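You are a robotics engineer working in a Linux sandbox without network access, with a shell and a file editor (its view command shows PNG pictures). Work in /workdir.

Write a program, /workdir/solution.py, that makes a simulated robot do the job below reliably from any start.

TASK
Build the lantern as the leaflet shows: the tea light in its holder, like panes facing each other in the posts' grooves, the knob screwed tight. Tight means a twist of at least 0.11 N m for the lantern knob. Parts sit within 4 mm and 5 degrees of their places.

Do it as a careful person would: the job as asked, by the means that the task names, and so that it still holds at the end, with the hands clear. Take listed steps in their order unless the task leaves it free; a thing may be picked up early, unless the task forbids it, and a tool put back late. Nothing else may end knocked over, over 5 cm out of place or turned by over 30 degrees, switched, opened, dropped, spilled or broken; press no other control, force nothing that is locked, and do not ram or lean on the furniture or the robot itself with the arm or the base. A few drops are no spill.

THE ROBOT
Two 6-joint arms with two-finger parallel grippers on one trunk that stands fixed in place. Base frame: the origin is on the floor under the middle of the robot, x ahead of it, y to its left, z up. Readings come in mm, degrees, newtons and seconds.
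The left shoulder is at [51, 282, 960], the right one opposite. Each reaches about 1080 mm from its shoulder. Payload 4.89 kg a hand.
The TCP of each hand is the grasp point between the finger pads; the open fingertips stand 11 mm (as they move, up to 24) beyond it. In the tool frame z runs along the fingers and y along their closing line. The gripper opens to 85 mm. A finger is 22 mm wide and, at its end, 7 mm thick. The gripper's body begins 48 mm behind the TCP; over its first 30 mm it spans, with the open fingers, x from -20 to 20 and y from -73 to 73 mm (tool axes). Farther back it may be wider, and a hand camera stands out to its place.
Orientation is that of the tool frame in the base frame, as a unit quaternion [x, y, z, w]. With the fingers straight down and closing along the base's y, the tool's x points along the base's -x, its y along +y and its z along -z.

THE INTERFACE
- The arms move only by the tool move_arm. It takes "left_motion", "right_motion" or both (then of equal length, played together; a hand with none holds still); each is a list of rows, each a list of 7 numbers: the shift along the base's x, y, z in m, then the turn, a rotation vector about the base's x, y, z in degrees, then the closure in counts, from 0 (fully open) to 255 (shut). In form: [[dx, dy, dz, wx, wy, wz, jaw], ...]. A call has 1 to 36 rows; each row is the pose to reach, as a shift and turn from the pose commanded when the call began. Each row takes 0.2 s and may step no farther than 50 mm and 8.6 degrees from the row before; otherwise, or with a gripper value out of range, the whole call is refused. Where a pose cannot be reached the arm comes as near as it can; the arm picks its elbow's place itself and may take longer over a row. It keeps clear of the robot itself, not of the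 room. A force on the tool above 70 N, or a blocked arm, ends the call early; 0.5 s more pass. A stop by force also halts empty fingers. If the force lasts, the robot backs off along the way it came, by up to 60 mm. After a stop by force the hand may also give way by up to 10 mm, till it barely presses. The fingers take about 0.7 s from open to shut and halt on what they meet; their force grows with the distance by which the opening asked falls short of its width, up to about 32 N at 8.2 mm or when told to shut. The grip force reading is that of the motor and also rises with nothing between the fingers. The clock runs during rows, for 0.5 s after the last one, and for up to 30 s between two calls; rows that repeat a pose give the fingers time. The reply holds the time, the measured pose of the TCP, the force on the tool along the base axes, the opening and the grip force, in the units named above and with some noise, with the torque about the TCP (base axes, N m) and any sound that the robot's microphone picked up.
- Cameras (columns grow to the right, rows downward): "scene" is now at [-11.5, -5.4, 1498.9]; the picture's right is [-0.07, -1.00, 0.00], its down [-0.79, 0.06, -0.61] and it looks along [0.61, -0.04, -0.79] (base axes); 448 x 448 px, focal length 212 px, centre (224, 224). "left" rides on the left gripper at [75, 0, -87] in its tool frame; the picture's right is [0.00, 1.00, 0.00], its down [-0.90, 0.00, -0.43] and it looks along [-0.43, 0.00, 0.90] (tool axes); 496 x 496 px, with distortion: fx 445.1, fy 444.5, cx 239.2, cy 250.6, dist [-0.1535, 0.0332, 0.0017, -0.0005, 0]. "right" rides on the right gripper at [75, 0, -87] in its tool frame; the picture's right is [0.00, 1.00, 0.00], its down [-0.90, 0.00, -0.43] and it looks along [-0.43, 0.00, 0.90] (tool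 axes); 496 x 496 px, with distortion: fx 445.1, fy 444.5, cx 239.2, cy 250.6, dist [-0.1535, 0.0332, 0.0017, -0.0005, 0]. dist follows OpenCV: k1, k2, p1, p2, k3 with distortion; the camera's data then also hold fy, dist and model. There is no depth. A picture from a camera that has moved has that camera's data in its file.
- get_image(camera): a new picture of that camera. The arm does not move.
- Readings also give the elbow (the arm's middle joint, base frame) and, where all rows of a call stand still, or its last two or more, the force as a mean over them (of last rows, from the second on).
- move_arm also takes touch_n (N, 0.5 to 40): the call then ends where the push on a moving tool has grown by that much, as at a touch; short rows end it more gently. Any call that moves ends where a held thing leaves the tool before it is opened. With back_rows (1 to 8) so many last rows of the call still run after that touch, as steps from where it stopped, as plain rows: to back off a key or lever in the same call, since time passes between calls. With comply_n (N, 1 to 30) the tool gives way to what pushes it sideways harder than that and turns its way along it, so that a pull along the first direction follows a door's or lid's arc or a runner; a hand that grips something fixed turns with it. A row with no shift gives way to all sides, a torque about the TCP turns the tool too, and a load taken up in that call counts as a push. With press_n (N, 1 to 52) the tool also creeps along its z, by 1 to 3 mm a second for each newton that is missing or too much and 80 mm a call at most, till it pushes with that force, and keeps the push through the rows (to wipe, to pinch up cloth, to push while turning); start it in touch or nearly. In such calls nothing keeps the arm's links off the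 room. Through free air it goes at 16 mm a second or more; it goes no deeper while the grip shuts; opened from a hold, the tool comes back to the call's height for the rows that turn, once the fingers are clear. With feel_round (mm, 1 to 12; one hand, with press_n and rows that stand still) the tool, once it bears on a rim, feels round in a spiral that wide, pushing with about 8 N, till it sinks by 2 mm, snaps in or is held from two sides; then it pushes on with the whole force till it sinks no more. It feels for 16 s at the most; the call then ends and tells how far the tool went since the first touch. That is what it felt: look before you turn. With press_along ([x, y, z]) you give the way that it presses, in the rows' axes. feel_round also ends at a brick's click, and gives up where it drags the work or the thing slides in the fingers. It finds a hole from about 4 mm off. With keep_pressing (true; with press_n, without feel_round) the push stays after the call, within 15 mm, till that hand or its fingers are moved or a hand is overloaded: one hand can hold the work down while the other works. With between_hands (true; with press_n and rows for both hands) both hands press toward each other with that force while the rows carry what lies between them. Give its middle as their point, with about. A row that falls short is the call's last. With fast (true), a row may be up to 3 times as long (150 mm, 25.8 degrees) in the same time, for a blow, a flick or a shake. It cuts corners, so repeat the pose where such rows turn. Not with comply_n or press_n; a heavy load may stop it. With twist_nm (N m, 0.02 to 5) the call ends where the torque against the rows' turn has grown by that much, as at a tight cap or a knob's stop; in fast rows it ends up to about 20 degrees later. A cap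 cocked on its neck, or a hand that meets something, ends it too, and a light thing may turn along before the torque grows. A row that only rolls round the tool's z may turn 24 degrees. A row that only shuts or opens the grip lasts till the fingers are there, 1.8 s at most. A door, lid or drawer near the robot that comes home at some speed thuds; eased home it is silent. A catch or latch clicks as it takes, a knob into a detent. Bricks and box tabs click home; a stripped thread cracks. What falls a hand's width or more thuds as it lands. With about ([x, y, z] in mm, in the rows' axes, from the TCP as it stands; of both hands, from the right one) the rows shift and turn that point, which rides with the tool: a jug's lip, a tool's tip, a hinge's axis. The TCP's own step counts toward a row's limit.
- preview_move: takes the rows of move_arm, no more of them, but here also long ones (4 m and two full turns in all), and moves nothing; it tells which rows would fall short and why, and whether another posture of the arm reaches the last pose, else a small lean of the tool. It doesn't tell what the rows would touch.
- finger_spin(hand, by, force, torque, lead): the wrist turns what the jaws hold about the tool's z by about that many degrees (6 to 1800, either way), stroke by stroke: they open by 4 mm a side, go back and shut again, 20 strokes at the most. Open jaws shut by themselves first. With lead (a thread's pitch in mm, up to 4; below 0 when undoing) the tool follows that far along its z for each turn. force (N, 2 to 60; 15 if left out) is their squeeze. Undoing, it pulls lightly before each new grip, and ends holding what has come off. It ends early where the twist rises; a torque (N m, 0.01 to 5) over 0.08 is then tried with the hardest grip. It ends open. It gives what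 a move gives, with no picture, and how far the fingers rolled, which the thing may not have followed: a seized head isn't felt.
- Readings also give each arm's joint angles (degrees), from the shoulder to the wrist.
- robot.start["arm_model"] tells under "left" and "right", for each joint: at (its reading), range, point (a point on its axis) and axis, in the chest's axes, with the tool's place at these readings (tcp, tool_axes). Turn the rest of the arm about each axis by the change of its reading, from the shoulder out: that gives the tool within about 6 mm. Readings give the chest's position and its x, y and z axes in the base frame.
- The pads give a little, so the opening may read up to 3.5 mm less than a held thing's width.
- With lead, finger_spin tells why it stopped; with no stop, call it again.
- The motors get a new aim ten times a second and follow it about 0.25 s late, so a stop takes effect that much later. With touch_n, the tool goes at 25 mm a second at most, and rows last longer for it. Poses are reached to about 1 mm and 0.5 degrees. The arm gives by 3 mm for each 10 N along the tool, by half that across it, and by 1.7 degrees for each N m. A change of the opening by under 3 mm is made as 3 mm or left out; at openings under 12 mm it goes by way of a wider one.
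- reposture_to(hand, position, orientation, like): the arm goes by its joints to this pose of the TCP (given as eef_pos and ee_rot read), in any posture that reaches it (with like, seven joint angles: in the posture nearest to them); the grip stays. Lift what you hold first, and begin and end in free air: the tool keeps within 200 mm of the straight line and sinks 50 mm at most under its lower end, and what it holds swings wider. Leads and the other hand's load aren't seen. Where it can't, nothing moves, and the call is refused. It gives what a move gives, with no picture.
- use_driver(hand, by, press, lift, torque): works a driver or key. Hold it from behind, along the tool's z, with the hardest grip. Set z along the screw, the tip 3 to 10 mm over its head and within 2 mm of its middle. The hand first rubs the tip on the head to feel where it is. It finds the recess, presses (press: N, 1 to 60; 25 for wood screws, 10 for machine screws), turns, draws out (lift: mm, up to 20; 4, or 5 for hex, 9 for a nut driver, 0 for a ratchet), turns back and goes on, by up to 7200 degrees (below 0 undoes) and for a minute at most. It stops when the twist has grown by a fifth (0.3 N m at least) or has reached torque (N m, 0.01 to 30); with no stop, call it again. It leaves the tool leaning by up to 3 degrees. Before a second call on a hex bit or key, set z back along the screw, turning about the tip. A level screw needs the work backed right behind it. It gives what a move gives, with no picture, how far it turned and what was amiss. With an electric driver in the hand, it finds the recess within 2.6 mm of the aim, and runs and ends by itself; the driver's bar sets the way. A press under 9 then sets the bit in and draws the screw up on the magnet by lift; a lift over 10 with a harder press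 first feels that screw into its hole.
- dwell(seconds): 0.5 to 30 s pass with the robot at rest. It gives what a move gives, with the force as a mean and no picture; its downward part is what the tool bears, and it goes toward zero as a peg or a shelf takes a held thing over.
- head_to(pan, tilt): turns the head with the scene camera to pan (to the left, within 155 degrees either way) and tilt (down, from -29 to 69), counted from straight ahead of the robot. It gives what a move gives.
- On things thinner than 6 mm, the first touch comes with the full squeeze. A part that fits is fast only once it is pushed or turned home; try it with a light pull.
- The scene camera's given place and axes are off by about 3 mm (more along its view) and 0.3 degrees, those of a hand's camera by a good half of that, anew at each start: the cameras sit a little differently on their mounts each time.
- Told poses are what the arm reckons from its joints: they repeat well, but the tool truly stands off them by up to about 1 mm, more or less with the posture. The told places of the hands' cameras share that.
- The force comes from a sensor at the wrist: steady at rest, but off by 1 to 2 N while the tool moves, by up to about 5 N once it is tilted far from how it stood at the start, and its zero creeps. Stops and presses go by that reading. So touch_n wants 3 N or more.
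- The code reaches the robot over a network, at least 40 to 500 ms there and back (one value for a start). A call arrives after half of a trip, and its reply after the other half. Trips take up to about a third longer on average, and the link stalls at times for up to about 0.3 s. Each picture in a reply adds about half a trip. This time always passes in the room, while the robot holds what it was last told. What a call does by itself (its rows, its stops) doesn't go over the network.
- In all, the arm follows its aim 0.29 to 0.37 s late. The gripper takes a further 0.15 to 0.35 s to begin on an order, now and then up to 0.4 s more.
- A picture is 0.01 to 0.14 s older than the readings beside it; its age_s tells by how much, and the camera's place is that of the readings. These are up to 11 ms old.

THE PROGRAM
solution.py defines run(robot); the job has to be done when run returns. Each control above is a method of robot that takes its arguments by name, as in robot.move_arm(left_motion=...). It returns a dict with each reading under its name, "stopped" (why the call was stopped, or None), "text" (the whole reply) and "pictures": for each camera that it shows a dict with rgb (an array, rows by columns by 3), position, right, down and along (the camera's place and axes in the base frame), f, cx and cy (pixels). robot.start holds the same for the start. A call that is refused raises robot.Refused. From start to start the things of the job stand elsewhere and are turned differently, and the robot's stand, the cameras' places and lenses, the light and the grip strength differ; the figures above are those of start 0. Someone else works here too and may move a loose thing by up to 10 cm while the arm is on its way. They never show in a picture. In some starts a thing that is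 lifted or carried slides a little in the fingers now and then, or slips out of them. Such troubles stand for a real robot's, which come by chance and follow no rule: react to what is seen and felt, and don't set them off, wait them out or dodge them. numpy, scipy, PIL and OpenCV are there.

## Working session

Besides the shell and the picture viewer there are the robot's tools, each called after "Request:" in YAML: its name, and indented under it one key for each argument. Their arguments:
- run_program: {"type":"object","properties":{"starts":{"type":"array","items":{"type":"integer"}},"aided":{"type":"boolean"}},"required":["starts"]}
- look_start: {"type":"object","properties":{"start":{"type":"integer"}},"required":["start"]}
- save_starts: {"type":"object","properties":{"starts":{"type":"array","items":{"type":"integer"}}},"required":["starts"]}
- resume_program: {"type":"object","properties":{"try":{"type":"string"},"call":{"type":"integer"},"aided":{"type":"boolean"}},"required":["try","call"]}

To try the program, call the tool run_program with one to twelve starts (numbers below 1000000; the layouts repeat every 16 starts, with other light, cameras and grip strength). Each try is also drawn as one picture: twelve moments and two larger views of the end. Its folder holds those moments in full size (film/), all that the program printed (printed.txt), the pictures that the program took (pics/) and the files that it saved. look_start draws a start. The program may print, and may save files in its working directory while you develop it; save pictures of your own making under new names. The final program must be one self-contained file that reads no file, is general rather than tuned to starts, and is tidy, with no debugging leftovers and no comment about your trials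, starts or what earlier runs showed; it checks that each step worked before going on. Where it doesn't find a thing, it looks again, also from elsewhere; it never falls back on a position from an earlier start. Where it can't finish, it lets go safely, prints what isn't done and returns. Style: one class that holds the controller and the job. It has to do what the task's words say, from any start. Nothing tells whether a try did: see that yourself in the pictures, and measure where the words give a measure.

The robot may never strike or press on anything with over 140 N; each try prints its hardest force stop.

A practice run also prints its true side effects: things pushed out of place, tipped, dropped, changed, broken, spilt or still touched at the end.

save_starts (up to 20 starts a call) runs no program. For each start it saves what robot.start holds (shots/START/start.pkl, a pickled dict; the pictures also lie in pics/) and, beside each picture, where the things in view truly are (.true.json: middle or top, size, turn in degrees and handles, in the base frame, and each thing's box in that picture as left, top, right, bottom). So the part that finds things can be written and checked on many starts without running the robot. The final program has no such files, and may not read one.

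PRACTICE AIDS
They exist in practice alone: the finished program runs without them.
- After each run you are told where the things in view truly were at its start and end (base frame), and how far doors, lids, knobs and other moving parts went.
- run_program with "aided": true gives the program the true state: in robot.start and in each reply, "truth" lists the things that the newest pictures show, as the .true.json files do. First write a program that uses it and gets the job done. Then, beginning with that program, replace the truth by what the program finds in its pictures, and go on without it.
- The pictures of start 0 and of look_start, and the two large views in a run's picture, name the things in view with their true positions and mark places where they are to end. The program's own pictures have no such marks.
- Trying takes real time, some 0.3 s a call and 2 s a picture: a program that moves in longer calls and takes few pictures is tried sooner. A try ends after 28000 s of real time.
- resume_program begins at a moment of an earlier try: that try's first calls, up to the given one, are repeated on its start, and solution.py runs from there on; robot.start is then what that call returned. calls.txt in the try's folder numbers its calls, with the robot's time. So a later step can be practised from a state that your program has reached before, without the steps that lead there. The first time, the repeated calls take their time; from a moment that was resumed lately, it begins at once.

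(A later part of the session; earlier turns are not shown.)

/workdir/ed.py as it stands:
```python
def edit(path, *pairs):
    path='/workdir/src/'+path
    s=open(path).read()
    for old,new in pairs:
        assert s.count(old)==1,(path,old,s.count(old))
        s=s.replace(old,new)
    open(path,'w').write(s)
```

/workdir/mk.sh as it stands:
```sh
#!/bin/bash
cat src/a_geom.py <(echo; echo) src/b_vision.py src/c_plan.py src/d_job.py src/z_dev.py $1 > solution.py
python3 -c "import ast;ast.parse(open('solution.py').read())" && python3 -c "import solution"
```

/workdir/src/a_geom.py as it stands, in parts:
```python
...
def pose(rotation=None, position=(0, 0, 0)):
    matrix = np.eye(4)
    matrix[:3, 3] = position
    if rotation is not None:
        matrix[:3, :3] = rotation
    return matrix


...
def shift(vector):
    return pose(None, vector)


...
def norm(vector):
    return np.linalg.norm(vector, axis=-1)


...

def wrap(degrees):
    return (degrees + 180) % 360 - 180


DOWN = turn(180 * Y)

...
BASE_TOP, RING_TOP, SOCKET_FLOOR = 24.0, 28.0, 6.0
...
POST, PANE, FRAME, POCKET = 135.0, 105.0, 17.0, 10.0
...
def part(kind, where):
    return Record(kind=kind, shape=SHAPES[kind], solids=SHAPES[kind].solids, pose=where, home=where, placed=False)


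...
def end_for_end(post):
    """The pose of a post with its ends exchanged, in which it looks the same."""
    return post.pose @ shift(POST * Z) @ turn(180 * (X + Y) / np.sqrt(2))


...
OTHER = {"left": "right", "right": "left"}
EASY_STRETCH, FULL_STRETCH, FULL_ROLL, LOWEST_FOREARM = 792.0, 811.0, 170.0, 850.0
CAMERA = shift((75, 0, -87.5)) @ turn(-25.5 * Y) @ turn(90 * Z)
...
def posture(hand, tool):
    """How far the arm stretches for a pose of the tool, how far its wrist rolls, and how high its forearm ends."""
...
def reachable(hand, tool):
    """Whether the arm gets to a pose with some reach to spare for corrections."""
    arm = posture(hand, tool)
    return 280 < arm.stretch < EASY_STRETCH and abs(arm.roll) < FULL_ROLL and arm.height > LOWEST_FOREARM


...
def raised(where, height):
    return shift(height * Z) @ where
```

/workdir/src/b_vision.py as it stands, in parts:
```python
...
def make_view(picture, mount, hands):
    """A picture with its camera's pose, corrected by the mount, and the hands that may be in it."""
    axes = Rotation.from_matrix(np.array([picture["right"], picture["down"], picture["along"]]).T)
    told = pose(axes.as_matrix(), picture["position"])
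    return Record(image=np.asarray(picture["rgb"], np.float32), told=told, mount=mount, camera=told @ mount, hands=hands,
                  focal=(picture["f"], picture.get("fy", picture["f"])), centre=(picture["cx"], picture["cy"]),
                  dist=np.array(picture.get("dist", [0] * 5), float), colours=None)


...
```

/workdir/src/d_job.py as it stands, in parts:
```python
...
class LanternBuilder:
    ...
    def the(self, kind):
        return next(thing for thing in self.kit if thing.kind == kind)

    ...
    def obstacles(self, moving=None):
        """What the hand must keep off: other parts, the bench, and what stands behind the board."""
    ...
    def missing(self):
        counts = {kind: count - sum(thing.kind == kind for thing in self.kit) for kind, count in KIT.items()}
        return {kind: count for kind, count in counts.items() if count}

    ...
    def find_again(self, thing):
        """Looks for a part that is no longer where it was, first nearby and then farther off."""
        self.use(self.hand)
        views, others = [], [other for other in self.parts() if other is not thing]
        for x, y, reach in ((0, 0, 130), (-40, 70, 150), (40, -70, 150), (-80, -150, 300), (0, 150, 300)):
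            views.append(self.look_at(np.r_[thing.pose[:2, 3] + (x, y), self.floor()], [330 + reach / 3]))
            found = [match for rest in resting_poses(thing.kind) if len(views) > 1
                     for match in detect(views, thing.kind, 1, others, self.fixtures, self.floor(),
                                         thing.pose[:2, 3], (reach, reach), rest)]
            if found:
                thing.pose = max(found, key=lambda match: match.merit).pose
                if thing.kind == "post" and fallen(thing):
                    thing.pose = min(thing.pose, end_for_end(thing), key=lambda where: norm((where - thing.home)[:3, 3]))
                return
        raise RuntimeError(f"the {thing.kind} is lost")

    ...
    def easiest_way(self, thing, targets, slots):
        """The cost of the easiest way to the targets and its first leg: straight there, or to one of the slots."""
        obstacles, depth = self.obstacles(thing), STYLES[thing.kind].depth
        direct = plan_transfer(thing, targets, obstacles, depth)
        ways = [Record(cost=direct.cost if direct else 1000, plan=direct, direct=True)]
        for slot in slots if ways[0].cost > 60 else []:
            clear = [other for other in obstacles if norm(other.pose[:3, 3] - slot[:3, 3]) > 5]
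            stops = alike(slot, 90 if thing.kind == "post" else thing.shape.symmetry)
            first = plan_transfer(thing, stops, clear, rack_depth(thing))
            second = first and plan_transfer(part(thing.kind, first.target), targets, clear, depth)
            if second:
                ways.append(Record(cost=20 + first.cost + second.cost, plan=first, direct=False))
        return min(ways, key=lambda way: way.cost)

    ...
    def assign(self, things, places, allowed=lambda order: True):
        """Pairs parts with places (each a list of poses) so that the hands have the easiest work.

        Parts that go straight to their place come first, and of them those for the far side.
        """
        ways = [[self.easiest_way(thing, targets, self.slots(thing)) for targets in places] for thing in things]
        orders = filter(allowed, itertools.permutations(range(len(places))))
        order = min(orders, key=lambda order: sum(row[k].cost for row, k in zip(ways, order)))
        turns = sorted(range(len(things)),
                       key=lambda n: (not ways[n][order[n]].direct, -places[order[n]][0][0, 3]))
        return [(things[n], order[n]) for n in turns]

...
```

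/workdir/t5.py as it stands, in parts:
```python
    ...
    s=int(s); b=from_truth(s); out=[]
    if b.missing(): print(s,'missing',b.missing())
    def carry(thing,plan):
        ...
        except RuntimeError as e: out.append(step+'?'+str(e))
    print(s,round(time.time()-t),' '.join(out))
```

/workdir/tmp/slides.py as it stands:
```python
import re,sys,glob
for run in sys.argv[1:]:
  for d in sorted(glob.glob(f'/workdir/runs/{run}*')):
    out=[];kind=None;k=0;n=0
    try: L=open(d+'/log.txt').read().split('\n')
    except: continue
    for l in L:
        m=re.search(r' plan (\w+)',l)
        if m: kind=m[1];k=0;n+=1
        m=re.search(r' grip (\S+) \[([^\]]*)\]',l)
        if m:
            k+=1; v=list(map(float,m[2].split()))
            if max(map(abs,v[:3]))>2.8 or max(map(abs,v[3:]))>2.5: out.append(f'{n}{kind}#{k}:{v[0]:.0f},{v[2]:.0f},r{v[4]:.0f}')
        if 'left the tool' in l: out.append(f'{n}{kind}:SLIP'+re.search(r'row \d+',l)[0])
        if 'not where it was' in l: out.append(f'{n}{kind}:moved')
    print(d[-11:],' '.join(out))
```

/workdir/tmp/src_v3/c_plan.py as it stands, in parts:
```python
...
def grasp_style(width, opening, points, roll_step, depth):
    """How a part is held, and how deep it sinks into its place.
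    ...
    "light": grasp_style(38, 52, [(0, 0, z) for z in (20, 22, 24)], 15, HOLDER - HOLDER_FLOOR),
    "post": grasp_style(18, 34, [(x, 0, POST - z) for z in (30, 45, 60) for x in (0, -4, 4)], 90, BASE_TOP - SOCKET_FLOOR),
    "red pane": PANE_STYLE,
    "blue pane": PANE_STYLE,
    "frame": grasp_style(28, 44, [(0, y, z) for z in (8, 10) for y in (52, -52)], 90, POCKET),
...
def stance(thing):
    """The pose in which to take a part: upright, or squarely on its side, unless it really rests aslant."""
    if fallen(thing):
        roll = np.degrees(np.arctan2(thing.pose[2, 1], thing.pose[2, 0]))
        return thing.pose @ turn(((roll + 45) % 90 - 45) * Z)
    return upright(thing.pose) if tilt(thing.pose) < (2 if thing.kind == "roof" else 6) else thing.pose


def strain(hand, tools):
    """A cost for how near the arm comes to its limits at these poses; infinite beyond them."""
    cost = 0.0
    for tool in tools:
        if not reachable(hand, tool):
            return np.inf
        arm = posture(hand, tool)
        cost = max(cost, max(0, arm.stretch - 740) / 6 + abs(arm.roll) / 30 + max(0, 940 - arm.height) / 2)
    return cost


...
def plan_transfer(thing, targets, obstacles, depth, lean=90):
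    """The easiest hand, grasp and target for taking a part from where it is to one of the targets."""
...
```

Request:
run_program:
  starts: [104,97,87,89,90,91,92,93,94,95,120,113]

```text
start 104: the program ran to its end; ended at 1097 s after 532 calls; force stops 0; side effects: none; picture: runs/018_start104/film.png
truly, at the start (base frame, mm): tea light holder middle [696.0, -102.0, 776.0], turned 121.0 degrees; battery tea light middle [845.0, -285.0, 790.0], turned -90.0 degrees; lantern post middle [755.0, 5.0, 836.0], turned 0.0 degrees; lantern post middle [755.0, 60.0, 836.0], turned -90.0 degrees; lantern post middle [755.0, 115.0, 836.0], turned 180.0 degrees; lantern post middle [755.0, 170.0, 836.0], turned -90.0 degrees; berry pane middle [866.0, 185.0, 821.0], turned -90.0 degrees; blue flower pane middle [866.0, 50.0, 821.0], turned -90.0 degrees; berry pane middle [926.0, 50.0, 821.0], turned -90.0 degrees; blue flower pane middle [926.0, 185.0, 821.0], turned -90.0 degrees; lantern top frame middle [757.0, -405.0, 777.0], turned -90.0 degrees; lantern roof middle [990.0, -401.0, 803.0], turned -78.0 degrees; lantern knob middle [932.0, -77.0, 783.0], turned -180.0 degrees; lantern base middle [830.0, -150.0, 783.0], turned -90.0 degrees; lantern work board middle [835.0, -150.0, 775.0], turned -90.0 degrees
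truly, at the end (base frame, mm): lantern post middle [779.0, -199.0, 842.0], turned -1.0 degrees; lantern post middle [880.0, -100.0, 842.0], turned 179.0 degrees; lantern post middle [879.0, -200.0, 842.0], turned 89.0 degrees; lantern post middle [780.0, -99.0, 842.0], turned -90.0 degrees; berry pane middle [780.0, -149.0, 845.0], turned -91.0 degrees; blue flower pane middle [830.0, -200.0, 845.0], turned 180.0 degrees; blue flower pane middle [830.0, -100.0, 845.0], turned -1.0 degrees; lantern top frame middle [830.0, -150.0, 908.0], turned -91.0 degrees; lantern roof middle [830.0, -150.0, 943.0], turned -92.0 degrees; lantern knob middle [830.0, -150.0, 981.0], turned 179.0 degrees
truly, parts that move: drying box door turns from 0 (shut) to 110 (open) degrees: 0 at the start, 0 to 0 on the way, 0 at the end; drying box knob turns from -35 (shut) to 35 (open) degrees: -35 at the start, -35 to -35 on the way, -35 at the end
The lantern is built.

start 97: the program ran to its end; ended at 1081 s after 497 calls; force stops 0; side effects: none; picture: runs/018_start97/film.png
truly, at the start (base frame, mm): tea light holder middle [765.0, -335.0, 776.0], turned -90.0 degrees; battery tea light middle [845.0, -335.0, 790.0], turned -90.0 degrees; lantern post middle [755.0, -45.0, 836.0], turned 0.0 degrees; lantern post middle [755.0, 10.0, 836.0], turned -90.0 degrees; lantern post middle [755.0, 65.0, 836.0], turned -180.0 degrees; lantern post middle [755.0, 120.0, 836.0], turned -90.0 degrees; berry pane middle [866.0, 135.0, 821.0], turned -90.0 degrees; blue flower pane middle [866.0, 0.0, 821.0], turned -90.0 degrees; berry pane middle [926.0, 0.0, 821.0], turned -90.0 degrees; blue flower pane middle [926.0, 135.0, 821.0], turned -90.0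 degrees; lantern top frame middle [757.0, -455.0, 777.0], turned -90.0 degrees; lantern roof middle [925.0, -455.0, 803.0], turned -90.0 degrees; lantern knob middle [975.0, -349.0, 783.0], turned -122.0 degrees; lantern base middle [830.0, -200.0, 783.0], turned -90.0 degrees; lantern work board middle [835.0, -200.0, 775.0], turned -90.0 degrees
truly, at the end (base frame, mm): lantern post middle [781.0, -149.0, 842.0], turned -91.0 degrees; lantern post middle [779.0, -249.0, 842.0], turned -2.0 degrees; lantern post middle [879.0, -251.0, 842.0], turned 89.0 degrees; lantern post middle [881.0, -151.0, 842.0], turned 178.0 degrees; berry pane middle [780.0, -199.0, 845.0], turned -90.0 degrees; blue flower pane middle [829.0, -250.0, 845.0], turned 180.0 degrees; blue flower pane middle [831.0, -150.0, 845.0], turned 0.0 degrees; lantern top frame middle [830.0, -200.0, 908.0], turned -91.0 degrees; lantern roof middle [830.0, -200.0, 943.0], turned -91.0 degrees; lantern knob middle [830.0, -200.0, 981.0], turned -123.0 degrees
truly, parts that move: drying box door turns from 0 (shut) to 110 (open) degrees: 0 at the start, 0 to 0 on the way, 0 at the end; drying box knob turns from -35 (shut) to 35 (open) degrees: -35 at the start, -35 to -35 on the way, -35 at the end
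The lantern is built.

start 87: the program ran to its end; ended at 832 s after 474 calls; force stops 0; side effects: none; picture: runs/018_start87/film.png
truly, at the start (base frame, mm): tea light holder middle [655.0, 53.0, 776.0], turned -83.0 degrees; battery tea light middle [803.0, 107.0, 790.0], turned 143.0 degrees; lantern post middle [705.0, 155.0, 836.0], turned 0.0 degrees; lantern post middle [705.0, 210.0, 836.0], turned -90.0 degrees; lantern post middle [705.0, 265.0, 836.0], turned 180.0 degrees; lantern post middle [705.0, 320.0, 836.0], turned -90.0 degrees; berry pane middle [816.0, 335.0, 821.0], turned -90.0 degrees; blue flower pane middle [816.0, 200.0, 821.0], turned -90.0 degrees; berry pane middle [876.0, 200.0, 821.0], turned -90.0 degrees; blue flower pane middle [876.0, 335.0, 821.0], turned -90.0 degrees; lantern top frame middle [707.0, -255.0, 777.0], turned -90.0 degrees; lantern roof middle [947.0, -208.0, 803.0], turned -176.0 degrees; lantern knob middle [939.0, 2.0, 783.0], turned -117.0 degrees; lantern base middle [780.0, 0.0, 783.0], turned -90.0 degrees; lantern work board middle [785.0, 0.0, 775.0], turned -90.0 degrees
truly, at the end (base frame, mm): lantern post middle [730.0, -50.0, 842.0], turned 0.0 degrees; lantern post middle [730.0, 50.0, 842.0], turned -90.0 degrees; berry pane middle [729.0, 0.0, 845.0], turned -90.0 degrees; lantern top frame middle [780.0, 0.0, 908.0], turned -1.0 degrees; lantern roof middle [780.0, 1.0, 943.0], turned 179.0 degrees; lantern knob middle [780.0, 1.0, 987.0], turned -54.0 degrees
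truly, parts that move: drying box door turns from 0 (shut) to 110 (open) degrees: 0 at the start, 0 to 0 on the way, 0 at the end
Starting on the knob again: the knob is not where it was.
Stopped, as the knob is out of reach. Not done: tightening the knob.

start 89: the program ran to its end; ended at 962 s after 465 calls; force stops 0; side effects: none; picture: runs/018_start89/film.png
truly, at the start (base frame, mm): tea light holder middle [660.0, 60.0, 776.0], turned 77.0 degrees; battery tea light middle [695.0, -185.0, 790.0], turned -90.0 degrees; lantern post middle [605.0, 105.0, 836.0], turned 0.0 degrees; lantern post middle [605.0, 160.0, 836.0], turned -90.0 degrees; lantern post middle [605.0, 215.0, 836.0], turned 180.0 degrees; lantern post middle [605.0, 270.0, 836.0], turned -90.0 degrees; berry pane middle [716.0, 285.0, 821.0], turned -90.0 degrees; blue flower pane middle [716.0, 150.0, 821.0], turned -90.0 degrees; berry pane middle [776.0, 150.0, 821.0], turned -90.0 degrees; blue flower pane middle [776.0, 285.0, 821.0], turned -90.0 degrees; lantern top frame middle [607.0, -305.0, 777.0], turned -90.0 degrees; lantern roof middle [869.0, -247.0, 800.0], turned -79.0 degrees; lantern knob middle [799.0, -43.0, 783.0], turned -141.0 degrees; lantern base middle [680.0, -50.0, 783.0], turned -90.0 degrees; lantern work board middle [685.0, -50.0, 775.0], turned -90.0 degrees
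truly, at the end (base frame, mm): lantern post middle [629.0, -99.0, 843.0], turned -1.0 degrees; lantern post middle [731.0, -1.0, 842.0], turned 178.0 degrees; lantern post middle [730.0, -101.0, 842.0], turned 88.0 degrees; lantern post middle [631.0, 0.0, 842.0], turned -91.0 degrees; berry pane middle [681.0, 0.0, 845.0], turned 180.0 degrees; blue flower pane middle [630.0, -49.0, 845.0], turned -91.0 degrees; berry pane middle [678.0, -100.0, 845.0], turned -1.0 degrees; lantern top frame middle [680.0, -50.0, 909.0], turned -91.0 degrees; lantern roof middle [680.0, -50.0, 943.0], turned -90.0 degrees; lantern knob middle [680.0, -50.0, 981.0], turned 69.0 degrees
truly, parts that move: drying box door turns from 0 (shut) to 110 (open) degrees: 0 at the start, 0 to 0 on the way, 0 at the end; drying box knob turns from -35 (shut) to 35 (open) degrees: -35 at the start, -35 to -35 on the way, -35 at the end
The lantern is built.

start 90: the program ran to its end; ended at 1035 s after 488 calls; force stops 0; side effects: none; picture: runs/018_start90/film.png
truly, at the start (base frame, mm): tea light holder middle [715.0, -185.0, 776.0], turned -90.0 degrees; battery tea light middle [639.0, -5.0, 790.0], turned 156.0 degrees; lantern post middle [705.0, 105.0, 836.0], turned 0.0 degrees; lantern post middle [705.0, 160.0, 836.0], turned -90.0 degrees; lantern post middle [705.0, 215.0, 836.0], turned 180.0 degrees; lantern post middle [705.0, 270.0, 836.0], turned -90.0 degrees; berry pane middle [816.0, 285.0, 821.0], turned -90.0 degrees; blue flower pane middle [816.0, 150.0, 821.0], turned -90.0 degrees; berry pane middle [876.0, 150.0, 821.0], turned -90.0 degrees; blue flower pane middle [876.0, 285.0, 821.0], turned -90.0 degrees; lantern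 top frame middle [707.0, -305.0, 777.0], turned -90.0 degrees; lantern roof middle [875.0, -305.0, 803.0], turned -90.0 degrees; lantern knob middle [910.0, -134.0, 783.0], turned 149.0 degrees; lantern base middle [780.0, -50.0, 783.0], turned -90.0 degrees; lantern work board middle [785.0, -50.0, 775.0], turned -90.0 degrees
truly, at the end (base frame, mm): lantern post middle [729.0, -99.0, 842.0], turned -2.0 degrees; lantern post middle [731.0, 1.0, 842.0], turned -91.0 degrees; lantern post middle [831.0, -1.0, 842.0], turned 179.0 degrees; berry pane middle [730.0, -50.0, 845.0], turned -90.0 degrees; blue flower pane middle [782.0, 0.0, 845.0], turned -1.0 degrees; lantern top frame middle [780.0, -50.0, 908.0], turned -91.0 degrees; lantern roof middle [780.0, -50.0, 943.0], turned -90.0 degrees; lantern knob middle [780.0, -50.0, 981.0], turned 73.0 degrees
truly, parts that move: drying box door turns from 0 (shut) to 110 (open) degrees: 0 at the start, 0 to 0 on the way, 0 at the end; drying box knob turns from -35 (shut) to 35 (open) degrees: -35 at the start, -35 to -35 on the way, -35 at the end
Starting on the frame again: the frame is not where it was.
The lantern is built.

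start 91: the program ran to its end; ended at 962 s after 479 calls; force stops 0; side effects: none; picture: runs/018_start91/film.png
truly, at the start (base frame, mm): tea light holder middle [665.0, -235.0, 776.0], turned -90.0 degrees; battery tea light middle [626.0, -46.0, 790.0], turned -64.0 degrees; lantern post middle [655.0, 55.0, 836.0], turned 0.0 degrees; lantern post middle [655.0, 110.0, 836.0], turned -90.0 degrees; lantern post middle [655.0, 165.0, 836.0], turned 180.0 degrees; lantern post middle [655.0, 220.0, 836.0], turned -90.0 degrees; berry pane middle [766.0, 235.0, 821.0], turned -90.0 degrees; blue flower pane middle [766.0, 100.0, 821.0], turned -90.0 degrees; berry pane middle [826.0, 100.0, 821.0], turned -90.0 degrees; blue flower pane middle [826.0, 235.0, 821.0], turned -90.0 degrees; lantern top frame middle [657.0, -355.0, 777.0], turned -90.0 degrees; lantern roof middle [897.0, -400.0, 803.0], turned -157.0 degrees; lantern base middle [730.0, -100.0, 783.0], turned -90.0 degrees; lantern work board middle [735.0, -100.0, 775.0], turned -90.0 degrees; paint cup middle [1020.0, 300.0, 790.0], turned -90.0 degrees; 34 mm flat brush middle [778.0, 602.0, 774.0], turned -155.0 degrees
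truly, at the end (base frame, mm): lantern post middle [679.0, -150.0, 842.0], turned -1.0 degrees; lantern post middle [781.0, -51.0, 842.0], turned 179.0 degrees; lantern post middle [680.0, -50.0, 842.0], turned -90.0 degrees; berry pane middle [730.0, -50.0, 845.0], turned -1.0 degrees; blue flower pane middle [680.0, -100.0, 845.0], turned -91.0 degrees; lantern top frame middle [730.0, -100.0, 908.0], turned -91.0 degrees; lantern roof middle [730.0, -100.0, 943.0], turned 178.0 degrees; lantern knob middle [730.0, -100.0, 981.0], turned 84.0 degrees
truly, parts that move: drying box door turns from 0 (shut) to 110 (open) degrees: 0 at the start, 0 to 0 on the way, 0 at the end; drying box knob turns from -35 (shut) to 35 (open) degrees: -35 at the start, -35 to -35 on the way, -35 at the end
Starting on the holder again: a part slipped out of the fingers.
Starting on the light again: a part slipped out of the fingers.
The lantern is built.

start 92: the program ran to its end; ended at 1029 s after 470 calls; force stops 0; side effects: none; picture: runs/018_start92/film.png
truly, at the start (base frame, mm): tea light holder middle [665.0, -235.0, 776.0], turned -90.0 degrees; battery tea light middle [745.0, -235.0, 790.0], turned -90.0 degrees; lantern post middle [655.0, 55.0, 836.0], turned 0.0 degrees; lantern post middle [655.0, 110.0, 836.0], turned -90.0 degrees; lantern post middle [655.0, 165.0, 836.0], turned 180.0 degrees; lantern post middle [655.0, 220.0, 836.0], turned -90.0 degrees; berry pane middle [766.0, 235.0, 821.0], turned -90.0 degrees; blue flower pane middle [766.0, 100.0, 821.0], turned -90.0 degrees; berry pane middle [826.0, 100.0, 821.0], turned -90.0 degrees; blue flower pane middle [826.0, 235.0, 821.0], turned -90.0 degrees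; lantern top frame middle [657.0, -355.0, 777.0], turned -90.0 degrees; lantern roof middle [825.0, -355.0, 803.0], turned -90.0 degrees; lantern knob middle [922.0, -235.0, 774.0], turned -112.0 degrees; lantern base middle [730.0, -100.0, 783.0], turned -90.0 degrees; lantern work board middle [735.0, -100.0, 775.0], turned -90.0 degrees; paint cup middle [1020.0, 300.0, 790.0], turned -90.0 degrees
truly, at the end (base frame, mm): lantern post middle [679.0, -149.0, 842.0], turned -2.0 degrees; lantern post middle [781.0, -51.0, 842.0], turned 179.0 degrees; lantern post middle [681.0, -49.0, 842.0], turned -92.0 degrees; berry pane middle [731.0, -50.0, 845.0], turned -1.0 degrees; blue flower pane middle [680.0, -99.0, 845.0], turned -91.0 degrees; lantern top frame middle [730.0, -100.0, 908.0], turned -92.0 degrees; lantern roof middle [730.0, -100.0, 943.0], turned -93.0 degrees; lantern knob middle [730.0, -100.0, 981.0], turned -89.0 degrees
truly, parts that move: drying box door turns from 0 (shut) to 110 (open) degrees: 0 at the start, 0 to 0 on the way, 0 at the end; drying box knob turns from -35 (shut) to 35 (open) degrees: -35 at the start, -35 to -35 on the way, -35 at the end
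The lantern is built.

start 93: the program ran to its end; ended at 897 s after 469 calls; force stops 0; side effects: none; picture: runs/018_start93/film.png
truly, at the start (base frame, mm): tea light holder middle [715.0, -135.0, 776.0], turned -90.0 degrees; battery tea light middle [863.0, 111.0, 790.0], turned -88.0 degrees; lantern post middle [705.0, 155.0, 836.0], turned 0.0 degrees; lantern post middle [705.0, 210.0, 836.0], turned -90.0 degrees; lantern post middle [705.0, 265.0, 836.0], turned 180.0 degrees; lantern post middle [705.0, 320.0, 836.0], turned -90.0 degrees; berry pane middle [816.0, 335.0, 821.0], turned -90.0 degrees; blue flower pane middle [816.0, 200.0, 821.0], turned -90.0 degrees; berry pane middle [876.0, 200.0, 821.0], turned -90.0 degrees; blue flower pane middle [876.0, 335.0, 821.0], turned -90.0 degrees; lantern top frame middle [707.0, -255.0, 777.0], turned -90.0 degrees; lantern roof middle [961.0, -244.0, 802.0], turned 75.0 degrees; lantern base middle [780.0, 0.0, 783.0], turned -90.0 degrees; lantern work board middle [785.0, 0.0, 775.0], turned -90.0 degrees; 34 mm flat brush middle [828.0, 702.0, 774.0], turned -155.0 degrees
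truly, at the end (base frame, mm): lantern post middle [730.0, -50.0, 842.0], turned 1.0 degrees; lantern post middle [831.0, 49.0, 842.0], turned 180.0 degrees; lantern post middle [730.0, 50.0, 842.0], turned -92.0 degrees; berry pane middle [730.0, -1.0, 845.0], turned -90.0 degrees; blue flower pane middle [781.0, 49.0, 845.0], turned 180.0 degrees; lantern top frame middle [780.0, -1.0, 908.0], turned 0.0 degrees; lantern roof middle [780.0, -1.0, 943.0], turned 90.0 degrees; lantern knob middle [780.0, -1.0, 987.0], turned -12.0 degrees
truly, parts that move: drying box door turns from 0 (shut) to 110 (open) degrees: 0 at the start, 0 to 0 on the way, 0 at the end
Stopped, as the knob is out of reach. Not done: tightening the knob.

start 94: the program ran to its end; ended at 1050 s after 473 calls; force stops 0; side effects: none; picture: runs/018_start94/film.png
truly, at the start (base frame, mm): tea light holder middle [599.0, -43.0, 776.0], turned -93.0 degrees; battery tea light middle [745.0, -235.0, 790.0], turned -90.0 degrees; lantern post middle [655.0, 55.0, 836.0], turned 0.0 degrees; lantern post middle [655.0, 110.0, 836.0], turned -90.0 degrees; lantern post middle [655.0, 165.0, 836.0], turned 180.0 degrees; lantern post middle [655.0, 220.0, 836.0], turned -90.0 degrees; berry pane middle [766.0, 235.0, 821.0], turned -90.0 degrees; blue flower pane middle [766.0, 100.0, 821.0], turned -90.0 degrees; berry pane middle [826.0, 100.0, 821.0], turned -90.0 degrees; blue flower pane middle [826.0, 235.0, 821.0], turned -90.0 degrees; lantern top frame middle [657.0, -355.0, 777.0], turned -90.0 degrees; lantern roof middle [965.0, -340.0, 794.0], turned 50.0 degrees; lantern knob middle [858.0, -125.0, 783.0], turned -79.0 degrees; lantern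 base middle [730.0, -100.0, 783.0], turned -90.0 degrees; 34 mm flat brush middle [778.0, 602.0, 774.0], turned -155.0 degrees; lantern work board middle [735.0, -100.0, 775.0], turned -90.0 degrees
truly, at the end (base frame, mm): lantern post middle [680.0, -150.0, 842.0], turned -1.0 degrees; lantern post middle [780.0, -51.0, 842.0], turned 179.0 degrees; lantern post middle [680.0, -50.0, 842.0], turned -91.0 degrees; berry pane middle [731.0, -51.0, 845.0], turned 0.0 degrees; berry pane middle [730.0, -150.0, 845.0], turned 0.0 degrees; blue flower pane middle [680.0, -101.0, 845.0], turned -90.0 degrees; lantern top frame middle [730.0, -101.0, 908.0], turned -91.0 degrees; lantern roof middle [730.0, -101.0, 943.0], turned 90.0 degrees; lantern knob middle [730.0, -101.0, 981.0], turned 146.0 degrees
truly, parts that move: drying box door turns from 0 (shut) to 110 (open) degrees: 0 at the start, 0 to 0 on the way, 0 at the end; drying box knob turns from -35 (shut) to 35 (open) degrees: -35 at the start, -35 to -35 on the way, -35 at the end
The lantern is built.

start 95: the program ran to its end; ended at 969 s after 470 calls; force stops 0; side effects: none; picture: runs/018_start95/film.png
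truly, at the start (base frame, mm): tea light holder middle [618.0, -19.0, 776.0], turned 30.0 degrees; battery tea light middle [745.0, -235.0, 790.0], turned -90.0 degrees; lantern post middle [655.0, 55.0, 836.0], turned 0.0 degrees; lantern post middle [655.0, 110.0, 836.0], turned -90.0 degrees; lantern post middle [655.0, 165.0, 836.0], turned -180.0 degrees; lantern post middle [655.0, 220.0, 836.0], turned -90.0 degrees; berry pane middle [766.0, 235.0, 821.0], turned -90.0 degrees; blue flower pane middle [766.0, 100.0, 821.0], turned -90.0 degrees; berry pane middle [826.0, 100.0, 821.0], turned -90.0 degrees; blue flower pane middle [826.0, 235.0, 821.0], turned -90.0 degrees; lantern top frame middle [657.0, -355.0, 777.0], turned -90.0 degrees; lantern roof middle [895.0, -292.0, 803.0], turned -76.0 degrees; lantern knob middle [879.0, -125.0, 783.0], turned 75.0 degrees; lantern base middle [730.0, -100.0, 783.0], turned -90.0 degrees; lantern work board middle [735.0, -100.0, 775.0], turned -90.0 degrees
truly, at the end (base frame, mm): lantern post middle [679.0, -149.0, 842.0], turned -2.0 degrees; lantern post middle [781.0, -51.0, 842.0], turned 178.0 degrees; lantern post middle [681.0, -49.0, 842.0], turned -91.0 degrees; berry pane middle [732.0, -50.0, 845.0], turned -1.0 degrees; berry pane middle [729.0, -150.0, 845.0], turned -1.0 degrees; blue flower pane middle [680.0, -100.0, 845.0], turned -90.0 degrees; lantern top frame middle [730.0, -100.0, 908.0], turned -91.0 degrees; lantern roof middle [730.0, -100.0, 943.0], turned -90.0 degrees; lantern knob middle [730.0, -100.0, 981.0], turned 29.0 degrees
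truly, parts that move: drying box door turns from 0 (shut) to 110 (open) degrees: 0 at the start, 0 to 0 on the way, 0 at the end; drying box knob turns from -35 (shut) to 35 (open) degrees: -35 at the start, -35 to -35 on the way, -35 at the end
The lantern is built.

start 120: the program ran to its end; ended at 1146 s after 537 calls; force stops 0; side effects: none; picture: runs/018_start120/film.png
truly, at the start (base frame, mm): tea light holder middle [696.0, -102.0, 776.0], turned 121.0 degrees; battery tea light middle [845.0, -285.0, 790.0], turned -90.0 degrees; lantern post middle [755.0, 5.0, 836.0], turned 0.0 degrees; lantern post middle [755.0, 60.0, 836.0], turned -90.0 degrees; lantern post middle [755.0, 115.0, 836.0], turned 180.0 degrees; lantern post middle [755.0, 170.0, 836.0], turned -90.0 degrees; berry pane middle [866.0, 185.0, 821.0], turned -90.0 degrees; blue flower pane middle [866.0, 50.0, 821.0], turned -90.0 degrees; berry pane middle [926.0, 50.0, 821.0], turned -90.0 degrees; blue flower pane middle [926.0, 185.0, 821.0], turned -90.0 degrees; lantern top frame middle [757.0, -405.0, 777.0], turned -90.0 degrees; lantern roof middle [990.0, -401.0, 803.0], turned -78.0 degrees; lantern knob middle [932.0, -77.0, 783.0], turned -180.0 degrees; lantern base middle [830.0, -150.0, 783.0], turned -90.0 degrees; lantern work board middle [835.0, -150.0, 775.0], turned -90.0 degrees
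truly, at the end (base frame, mm): lantern post middle [779.0, -199.0, 842.0], turned -1.0 degrees; lantern post middle [781.0, -99.0, 842.0], turned -92.0 degrees; lantern post middle [879.0, -201.0, 842.0], turned 90.0 degrees; lantern post middle [881.0, -101.0, 842.0], turned 179.0 degrees; berry pane middle [780.0, -149.0, 845.0], turned -90.0 degrees; blue flower pane middle [829.0, -200.0, 845.0], turned 179.0 degrees; blue flower pane middle [830.0, -100.0, 845.0], turned 0.0 degrees; lantern top frame middle [830.0, -150.0, 908.0], turned -91.0 degrees; lantern roof middle [830.0, -150.0, 943.0], turned -92.0 degrees; lantern knob middle [830.0, -150.0, 981.0], turned 178.0 degrees
truly, parts that move: drying box door turns from 0 (shut) to 110 (open) degrees: 0 at the start, 0 to 0 on the way, 0 at the end; drying box knob turns from -35 (shut) to 35 (open) degrees: -35 at the start, -35 to -35 on the way, -35 at the end
Starting on the knob again: the knob is not where it was.
The lantern is built.

start 113: the program ran to its end; ended at 1075 s after 505 calls; force stops 0; side effects: none; picture: runs/018_start113/film.png
truly, at the start (base frame, mm): tea light holder middle [765.0, -335.0, 776.0], turned -90.0 degrees; battery tea light middle [845.0, -335.0, 790.0], turned -90.0 degrees; lantern post middle [755.0, -45.0, 836.0], turned 0.0 degrees; lantern post middle [755.0, 10.0, 836.0], turned -90.0 degrees; lantern post middle [755.0, 65.0, 836.0], turned 180.0 degrees; lantern post middle [755.0, 120.0, 836.0], turned -90.0 degrees; berry pane middle [866.0, 135.0, 821.0], turned -90.0 degrees; blue flower pane middle [866.0, 0.0, 821.0], turned -90.0 degrees; berry pane middle [926.0, 0.0, 821.0], turned -90.0 degrees; blue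 flower pane middle [926.0, 135.0, 821.0], turned -90.0 degrees; lantern top frame middle [757.0, -455.0, 777.0], turned -90.0 degrees; lantern roof middle [925.0, -455.0, 803.0], turned -90.0 degrees; lantern knob middle [975.0, -349.0, 783.0], turned -122.0 degrees; lantern base middle [830.0, -200.0, 783.0], turned -90.0 degrees; lantern work board middle [835.0, -200.0, 775.0], turned -90.0 degrees
truly, at the end (base frame, mm): lantern post middle [779.0, -249.0, 842.0], turned -1.0 degrees; lantern post middle [781.0, -149.0, 842.0], turned -91.0 degrees; lantern post middle [879.0, -251.0, 842.0], turned 88.0 degrees; lantern post middle [881.0, -151.0, 842.0], turned 178.0 degrees; berry pane middle [831.0, -150.0, 845.0], turned 0.0 degrees; berry pane middle [829.0, -250.0, 845.0], turned 180.0 degrees; blue flower pane middle [780.0, -199.0, 845.0], turned -91.0 degrees; lantern top frame middle [830.0, -200.0, 908.0], turned -91.0 degrees; lantern roof middle [830.0, -200.0, 943.0], turned -93.0 degrees; lantern knob middle [830.0, -200.0, 981.0], turned -125.0 degrees
truly, parts that move: drying box door turns from 0 (shut) to 110 (open) degrees: 0 at the start, 0 to 0 on the way, 0 at the end; drying box knob turns from -35 (shut) to 35 (open) degrees: -35 at the start, -35 to -35 on the way, -35 at the end
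The lantern is built.
```

```bash
cd /workdir && cat > tmp/e.py <<'E'
from ed import edit
edit('a_geom.py',
("EASY_STRETCH, FULL_STRETCH, FULL_ROLL, LOWEST_FOREARM = 792.0, 811.0, 170.0, 850.0","FULL_STRETCH, FULL_ROLL, LOWEST_FOREARM = 811.0, 170.0, 850.0"),
('''    """Whether the arm gets to a pose with some reach to spare for corrections."""
''',''),
("280 < arm.stretch < EASY_STRETCH and","280 < arm.stretch < FULL_STRETCH - 4 and"),
('''def wrap(degrees):
    return (degrees + 180) % 360 - 180


''',''))
edit('c_plan.py',
('''    """A cost for how near the arm comes to its limits at these poses; infinite beyond them."""''',
'''    """A cost for how near the arm comes to its limits at these poses; infinite beyond them.

    The last of its reach costs most, since that is needed to make up for a part that has slid.
    """'''),
("""        cost = max(cost, max(0, arm.stretch - 740) / 6 + abs(arm.roll) / 30 + max(0, 940 - arm.height) / 2)
""","""        reach = np.interp(FULL_STRETCH - arm.stretch, [0, 20, 70], [110, 9, 0])
        cost = max(cost, reach + abs(arm.roll) / 30 + max(0, 940 - arm.height) / 2)
"""),
("""    "post": grasp_style(18, 34, [(x, 0, POST - z) for z in (30, 45, 60) for x in (0, -4, 4)], 90, BASE_TOP - SOCKET_FLOOR),
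""","""    "post": grasp_style(18, 34, [(x, 0, POST - z) for z in (30, 45, 60) for x in (0, -4, 4)], 90,
                        BASE_TOP - SOCKET_FLOOR),
"""))
edit('b_vision.py',
("""    return Record(image=np.asarray(picture["rgb"], np.float32), told=told, mount=mount, camera=told @ mount, hands=hands,
                  focal=(picture["f"], picture.get("fy", picture["f"])), centre=(picture["cx"], picture["cy"]),
                  dist=np.array(picture.get("dist", [0] * 5), float), colours=None)""",
"""    return Record(image=np.asarray(picture["rgb"], np.float32), told=told, mount=mount, camera=told @ mount,
                  focal=(picture["f"], picture.get("fy", picture["f"])), centre=(picture["cx"], picture["cy"]),
                  dist=np.array(picture.get("dist", [0] * 5), float), hands=hands, colours=None)"""))
edit('d_job.py',
("""                    thing.pose = min(thing.pose, end_for_end(thing), key=lambda where: norm((where - thing.home)[:3, 3]))
""","""                    thing.pose = min(thing.pose, end_for_end(thing),
                                     key=lambda where: norm(where[:3, 3] - thing.home[:3, 3]))
"""))
E
./r.sh tmp/e.py; cat >> dev.py <<'E'
def wrap(d): return (d+180)%360-180
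E
python3 - <<'E'
s=open('/workdir/t5.py').read()
s=s.replace("    print(s,round(time","    k=b.the('knob'); p=plan_transfer(k,[stance(k)],b.obstacles(k),0,lean=0); out.append(f'spin {p.hand[0]} {posture(p.hand,k.pose@p.grasp).stretch:.0f} {posture(p.hand,raised(k.pose@p.grasp,45)).stretch:.0f}' if p else 'NOSPIN')\n    print(s,round(time")
s=s.replace("    if b.missing(): print(s,'missing',b.missing())","    if 'knob' in b.missing(): b.kit.append(part('knob',shift(b.base.pose[:3,3]+(150,0,0))))\n    if b.missing(): print(s,'missing',b.missing())")
open('/workdir/t5.py','w').write(s)
E
./r.sh t5.py 0 1 2 3 4 5 6 7 > tmp/pa.txt & ./r.sh t5.py 8 9 10 11 12 13 14 15 > tmp/pb.txt; wait; cat tmp/pa.txt tmp/pb.txt; for s in 104 97 87 89 90 91 92 93 94 95 120 113; do echo $s $(grep -c "tap from" runs/018_start$s/log.txt) $(grep -c MISHAP runs/018_start$s/log.txt); done
```

```text
0 19 hold:r0(8,727) ligh:r0(0,645) post:r0(4,728) post:r0(6,756) post:r0(1,685) post:l0(1,698) blue:r0(14,791) red :l0(10,768) red :l16(26,766) blue:l0(8,759) fram:r0(13,692) roof:r0(5,760) knob:r8(15,745) spin r 694 713
1 57 hold:r0(5,699) ligh:r0(0,703) post:r0(11,768) post:r8(19,777) post:r0(4,712) post:r0(5,739) red :r40(142,807) blue:r16(29,788) blue:l32(61,785) red :l40(56,782) fram:r0(13,741) roof:r0(6,772) knob:r8(16,781) spin r 748 766
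2 21 hold:r0(5,686) ligh:r0(0,690) post:r8(12,737) post:r0(13,791) post:r0(1,723) post:l0(1,737) blue:r16(32,789) red :l8(19,774) red :l24(37,772) blue:l8(19,772) fram:r0(13,735) roof:r0(1,729) knob:r8(11,756) spin r 736 755
3 21 hold:r0(9,657) ligh:r0(0,625) knob*:r0(0,731) post:r0(4,707) post:r0(4,723) post:r0(1,656) post:l0(1,728) blue:r0(9,763) red :l8(18,764) red :r16(26,773) blue:l0(14,790) fram:r0(13,670) roof:r0(9,780) knob:r0(6,681) spin r 675 695
4 12 hold:r0(5,647) ligh:l0(0,651) post:l0(5,737) post:l0(4,685) post:r0(4,715) post:l0(1,603) blue:l0(5,742) red :l0(5,679) red :l0(5,730) blue:l0(5,666) fram:r0(13,705) roof:r0(1,703) knob:r0(6,770) spin r 699 719
5 17 hold:r0(5,596) ligh:r0(13,600) post:r0(4,685) post:r0(4,722) post:r0(1,648) post:l0(1,660) blue:r0(6,752) red :l0(5,730) red :l0(14,790) blue:l0(5,724) fram:r0(13,651) roof:r0(1,645) knob:r0(0,721) spin r 652 674
6 20 hold:r0(5,686) ligh:r0(0,690) post:r8(12,737) post:r0(13,791) post:r0(1,723) post:l0(1,737) blue:r16(32,789) red :l8(19,774) red :l24(37,772) blue:l8(19,772) fram:r0(13,735) roof:r8(14,766) knob:r16(20,759) spin r 736 755
7 22 hold:l0(5,732) ligh:l0(3,735) knob*:l24(31,769) post:r0(20,785) post:l0(10,772) post:l0(5,737) post:l0(1,685) red :l16(30,787) blue:l0(8,760) blue:l8(19,774) red :l0(6,742) fram:r0(16,714) roof:r8(16,781) knob:l8(9,744) spin l 778 796
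8 61 hold:r0(5,714) ligh:r0(0,718) knob*:r16(20,765) post:r8(18,774) post:r16(27,782) post:r0(5,737) post:r0(6,766) blue:r24(46,791) blue:l24(44,784) red :l24(40,791) red *:l40(54,790) red :r24(54,791) fram:r0(16,758) roof:r16(21,763) knob:r8(8,728) spin r 762 780
9 20 hold:r0(9,668) ligh:r0(0,624) post:r0(4,718) post:r0(7,758) post:l0(2,691) post:l0(1,630) red :l0(10,768) blue:l0(8,759) blue:l0(5,704) red :l0(5,694) fram:r0(13,677) roof:r0(1,734) knob:r8(27,764) spin r 675 695
10 22 hold:r0(5,708) ligh:r0(0,711) post:r0(10,753) post:l8(17,760) post:l0(10,766) post:l0(5,710) red :l24(38,788) blue:l0(12,782) blue:l16(27,770) red :l0(10,768) fram:r0(16,758) roof:r0(2,749) knob:r16(28,774) spin r 756 774
11 17 hold:r0(5,641) ligh:r0(0,645) post:r0(4,728) post:r0(6,756) post:r0(1,685) post:l0(1,698) blue:r0(14,791) red :l0(10,768) red :l16(26,766) blue:l0(8,759) fram:r0(13,692) roof:r0(2,744) knob:r0(10,781) spin r 694 713
12 15 hold:r0(5,641) ligh:r0(0,645) post:r0(4,728) post:r0(6,756) post:r0(1,685) post:l0(1,698) blue:r0(14,791) red :l0(10,768) red :l16(26,766) blue:l0(8,759) fram:r0(13,692) roof:r0(1,686) knob:r0(7,781) spin r 694 713
13 21 hold:r0(5,732) ligh:l0(7,762) knob*:r16(20,764) post:r0(20,785) post:l0(10,772) post:l0(5,737) post:l0(1,685) red :l16(30,787) blue:l0(8,760) blue:l8(19,774) red :l0(6,742) fram:r0(16,714) roof:r8(18,790) knob:r0(9,783) spin l 778 796
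14 18 hold:r0(5,641) ligh:r0(0,645) post:r0(4,728) post:r0(6,756) post:r0(1,685) post:l0(1,698) blue:r0(14,791) red :l0(10,768) red :l16(26,766) blue:l0(8,759) fram:r0(13,692) roof:r16(22,761) knob:r8(21,775) spin r 694 713
15 17 hold:r0(5,641) ligh:r0(0,645) post:r0(4,728) post:r0(6,756) post:r0(1,685) post:l0(1,698) blue:r0(14,791) red :l0(10,768) red :l16(26,766) blue:l0(8,759) fram:r0(13,692) roof:r0(3,751) knob:r0(8,771) spin r 694 713
104 15 0
97 14 0
87 14 1
89 13 0
90 13 1
91 12 2
92 13 0
93 14 0
94 13 0
95 13 0
120 15 1
113 15 0
```

```bash
cd /workdir && cat > tmp/e.py <<'E'
from ed import edit
edit('d_job.py',
("""        ways = [Record(cost=direct.cost if direct else 1000, plan=direct, direct=True)]
""","""        cost = direct.cost if direct else 1000
        ways = [Record(cost=cost, plan=direct, awkward=cost > 90)]
"""),
("for slot in slots if ways[0].cost > 60 else []:","for slot in slots if cost > 60 else []:"),
("plan=first, direct=False))","plan=first, awkward=True))"),
("""        Parts that go straight to their place come first, and of them those for the far side.
""","""        The far side comes first. Awkward parts wait till others have left their slots free.
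"""),
("""        turns = sorted(range(len(things)),
                       key=lambda n: (not ways[n][order[n]].direct, -places[order[n]][0][0, 3]))
""","""        turns = sorted(range(len(things)), key=lambda n: (ways[n][order[n]].awkward, -places[order[n]][0][0, 3]))
"""))
E
./r.sh tmp/e.py; ./r.sh t5.py 1  > tmp/pa.txt & ./r.sh t5.py 8 > tmp/pb.txt; wait; cat tmp/pa.txt tmp/pb.txt; ./r.sh tmp/slides.py 018 | cut -c1-220; grep -h "placed\|knob" runs/018_start113/log.txt | cut -c1-150
```

```text
1 57 hold:r0(5,699) ligh:r0(0,703) post:r0(11,768) post:r8(19,777) post:r0(4,712) post:r0(5,739) blue:r16(29,788) blue:l32(61,785) red :l40(56,782) red *:l48(66,792) red :r16(37,788) fram:r0(13,741) roof:r0(6,772) knob:r8(16,781) spin r 748 766
8 60 hold:r0(5,714) ligh:r0(0,718) knob*:r16(20,765) post:r8(18,774) post:r16(27,782) post:r0(5,737) post:r0(6,766) blue:r24(46,791) blue:l24(44,784) red :l24(40,791) red *:l40(54,790) red :r24(54,791) fram:r0(16,758) roof:r16(21,763) knob:r8(8,728) spin r 762 780
18_start104 8blue#3:3,6,r-0 12red#1:-0,4,r1
18_start113 
18_start120 3knob:moved
018_start87 14knob:moved
018_start89 6post#1:0,8,r-0 7blue#1:-0,4,r0 11frame#1:-0,7,r0
018_start90 11frame:moved
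018_start91 1holder:SLIProw 7 2light:SLIProw 5 3light#3:1,0,r-3 10red#1:1,7,r0
018_start92 3post#1:1,5,r-1
018_start93 3knob#1:2,3,r-2 9blue#3:0,6,r-0
018_start94 
018_start95 
018_start97 5post#1:-0,6,r-0 6post#1:-0,7,r0
[172] c77 v30 placed holder 0.9 [ 0.35 -0.32 -0.03  0.14 -0.15 -0.27]
[214] c106 v41 placed light 0.97 [ 0.34  0.15  0.37 -0.63  0.18 -0.39]
[272] c134 v52 placed post 0.91 [ 0.49 -0.39  0.31 -0.19  0.09  1.21]
[318] c161 v63 placed post 0.93 [ 0.72  0.38  0.62 -0.08 -0.34 -0.59]
[361] c188 v74 placed post 0.94 [-0.37 -0.06  0.59  0.33  0.08  0.38]
[404] c215 v85 placed post 0.87 [ 0.35  0.28  0.32  0.04 -0.15  0.23]
[484] c244 v96 placed blue pane 0.8 [-0.35 -0.49 -0.24 -0.29  0.03 -0.16]
[545] c278 v107 placed red pane 0.86 [-0.31 -0.33 -0.32 -0.48  0.11 -0.09]
[601] c310 v118 placed blue pane 0.99 [-0.04 -0.09  0.28 -0.07 -0.22  0.29]
[653] c345 v131 placed red pane 0.87 [-0.97 -0.89  0.48 -3.56  0.21  0.22]
[712] c379 v142 placed red pane 0.8 [-0.1   0.38 -0.47  0.16  0.27 -0.12]
[754] c407 v153 placed frame 0.93 [ 0.33  0.62 -0.02  0.14  0.14 -0.07]
[796] c435 v164 placed roof 0.77 [ 1.08  0.33 -0.8   0.02  0.21  0.01]
[796] c435 v164 plan knob right 15 [ 971.72 -348.26  803.65 -179.33    8.65 -179.9 ] [ 830.54 -198.35  971.58    0.      0.     -0.15]
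[806] c439 v165 sight knob 0.97 [-0.81 -0.37 -0.34  0.14  0.59  0.  ]
[807] c441 v166 sight knob 0.95 [ 0.2  -0.02 -0.17  0.37 -0.64 -0.  ]
[811] c444 v167 sight knob 0.99 [ 0.21  0.53 -0.09  0.31  0.14 -0.01]
[839] c464 v175 placed knob 0.85 [-0.52 -0.47  1.18  0.25 -0.15  0.31]
[839] c464 v175 == mark set_knob real 1499
[849] c469 v177 knob 6.58 0.93 roof [  0.57   0.81 139.74   0.06  -0.05   0.03]
[895] c474 v179 knob 4.45 0.86 roof [  0.22   0.62 139.81   0.06  -0.06  -0.51]
[939] c479 v181 knob 2.97 0.81 roof [ -0.02   0.07 139.83   0.08  -0.05  -0.84]
[984] c484 v183 knob 1.55 0.84 roof [ -0.24  -0.02 139.86   0.09  -0.08  -0.85]
[1028] c489 v185 knob -0.14 0.87 roof [  0.01  -0.69 139.88   0.1   -0.08  -1.82]
[1044] c494 v187 knob -0.18 0.91 roof [  0.06  -0.8  139.86   0.05  -0.09  -1.63]
[1061] c499 v189 knob -0.18 0.88 roof [  0.1   -1.07 139.85   0.04  -0.09  -2.52]
[1064] c502 v191 knob 0.0 0.84 roof [  0.16  -1.05 139.82   0.06  -0.08  -2.55]
[1064] c502 v191 == mark tighten_knob real 1855
```

```bash
cd /workdir && for d in runs/01[578]_*; do echo -n "$(basename $d) "; grep " knob .* roof \[" $d/log.txt | sed 's/.*roof \[//; s/\]//' | awk '{y=$6; while(y>45)y-=90; while(y<-45)y+=90; printf "%.1f ", y} END{print ""}'; done
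```

```text
015_start64 
015_start65 -0.2 -0.4 -0.6 -1.8 -1.9 -0.4 -0.8 -0.8 
015_start66 -0.2 -0.5 -1.1 -1.6 -2.0 -1.6 -1.8 -1.8 
015_start67 0.5 0.3 -0.5 -0.7 -1.9 -0.1 -0.6 -0.6 
015_start68 -0.6 -1.6 -1.6 -1.6 -1.1 -1.6 -1.1 -1.2 
015_start69 -0.3 -0.6 -1.1 -1.3 -2.0 -0.9 -0.1 -0.1 
015_start70 0.3 -0.5 -0.6 -0.7 -1.6 -0.8 -0.7 
015_start71 -0.6 -1.7 -2.2 -1.8 -1.8 -0.8 -1.4 -1.4 
015_start72 0.1 -0.2 -0.2 -0.7 -0.1 -2.2 -2.4 
015_start73 -0.1 -0.3 -0.8 -1.3 -1.7 -0.2 -2.2 -2.2 
015_start74 -0.0 -0.4 -0.6 -0.9 -1.3 -1.2 -1.8 -1.8 
015_start75 0.1 -1.2 -0.7 -0.6 -1.7 -1.6 -1.6 -1.6 
017_start76 -0.5 -0.4 -0.7 -1.2 -2.0 -1.1 -0.5 -0.5 
017_start77 0.5 0.0 -0.1 -0.3 -1.8 -1.4 -2.1 -2.1 
017_start78 0.2 -0.8 -0.8 -0.6 -1.7 -1.2 -0.8 -0.8 
017_start79 0.1 -0.2 0.1 -0.3 -1.7 -0.7 -0.3 -0.3 
017_start80 -0.2 -0.3 -0.5 -0.7 -1.4 -0.7 -2.3 -2.3 
017_start81 -0.1 -0.7 -1.3 -1.3 -1.9 -0.5 -2.0 -2.1 
017_start82 -0.2 -0.5 -0.9 -1.4 -1.8 -2.0 -1.4 -1.3 
017_start83 0.2 -0.3 -0.3 -0.9 -1.6 -2.1 -2.1 -2.2 
017_start84 0.3 -0.5 -0.7 -0.6 -1.1 -2.1 -2.2 -2.2 
017_start85 -0.0 -0.5 -0.7 -0.4 -1.7 -1.6 -2.1 -2.1 
017_start86 0.2 -0.1 -0.2 -0.7 -1.6 -1.5 -0.6 -0.6 
017_start88 
018_start104 -0.1 -0.4 -0.4 -0.7 -1.7 -1.6 -1.8 -1.8 
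018_start113 0.0 -0.5 -0.8 -0.8 -1.8 -1.6 -2.5 -2.5 
018_start120 0.3 -0.1 -0.8 -0.8 -1.9 -2.7 -1.9 -1.9 
018_start87 
018_start89 -0.3 -0.5 -0.5 -0.3 -1.5 -0.3 -0.2 -0.3 
018_start90 -0.6 -0.9 -1.6 -1.4 -1.9 -0.6 -0.3 -0.3 
018_start91 0.3 -0.1 -0.6 -1.2 -1.9 -2.5 -2.4 -2.4 
018_start92 -0.5 -0.2 -0.5 -0.4 -1.4 -2.5 -2.8 -2.8 
018_start93 
018_start94 -0.1 -0.2 -0.7 -0.8 -1.8 -1.0 0.5 0.5 
018_start95 -0.2 -0.4 -0.2 -0.6 -1.5 0.3 0.0 0.0 
018_start97 0.2 -0.2 -0.2 -1.6 -1.8 -2.2 -0.7 -0.7 
```

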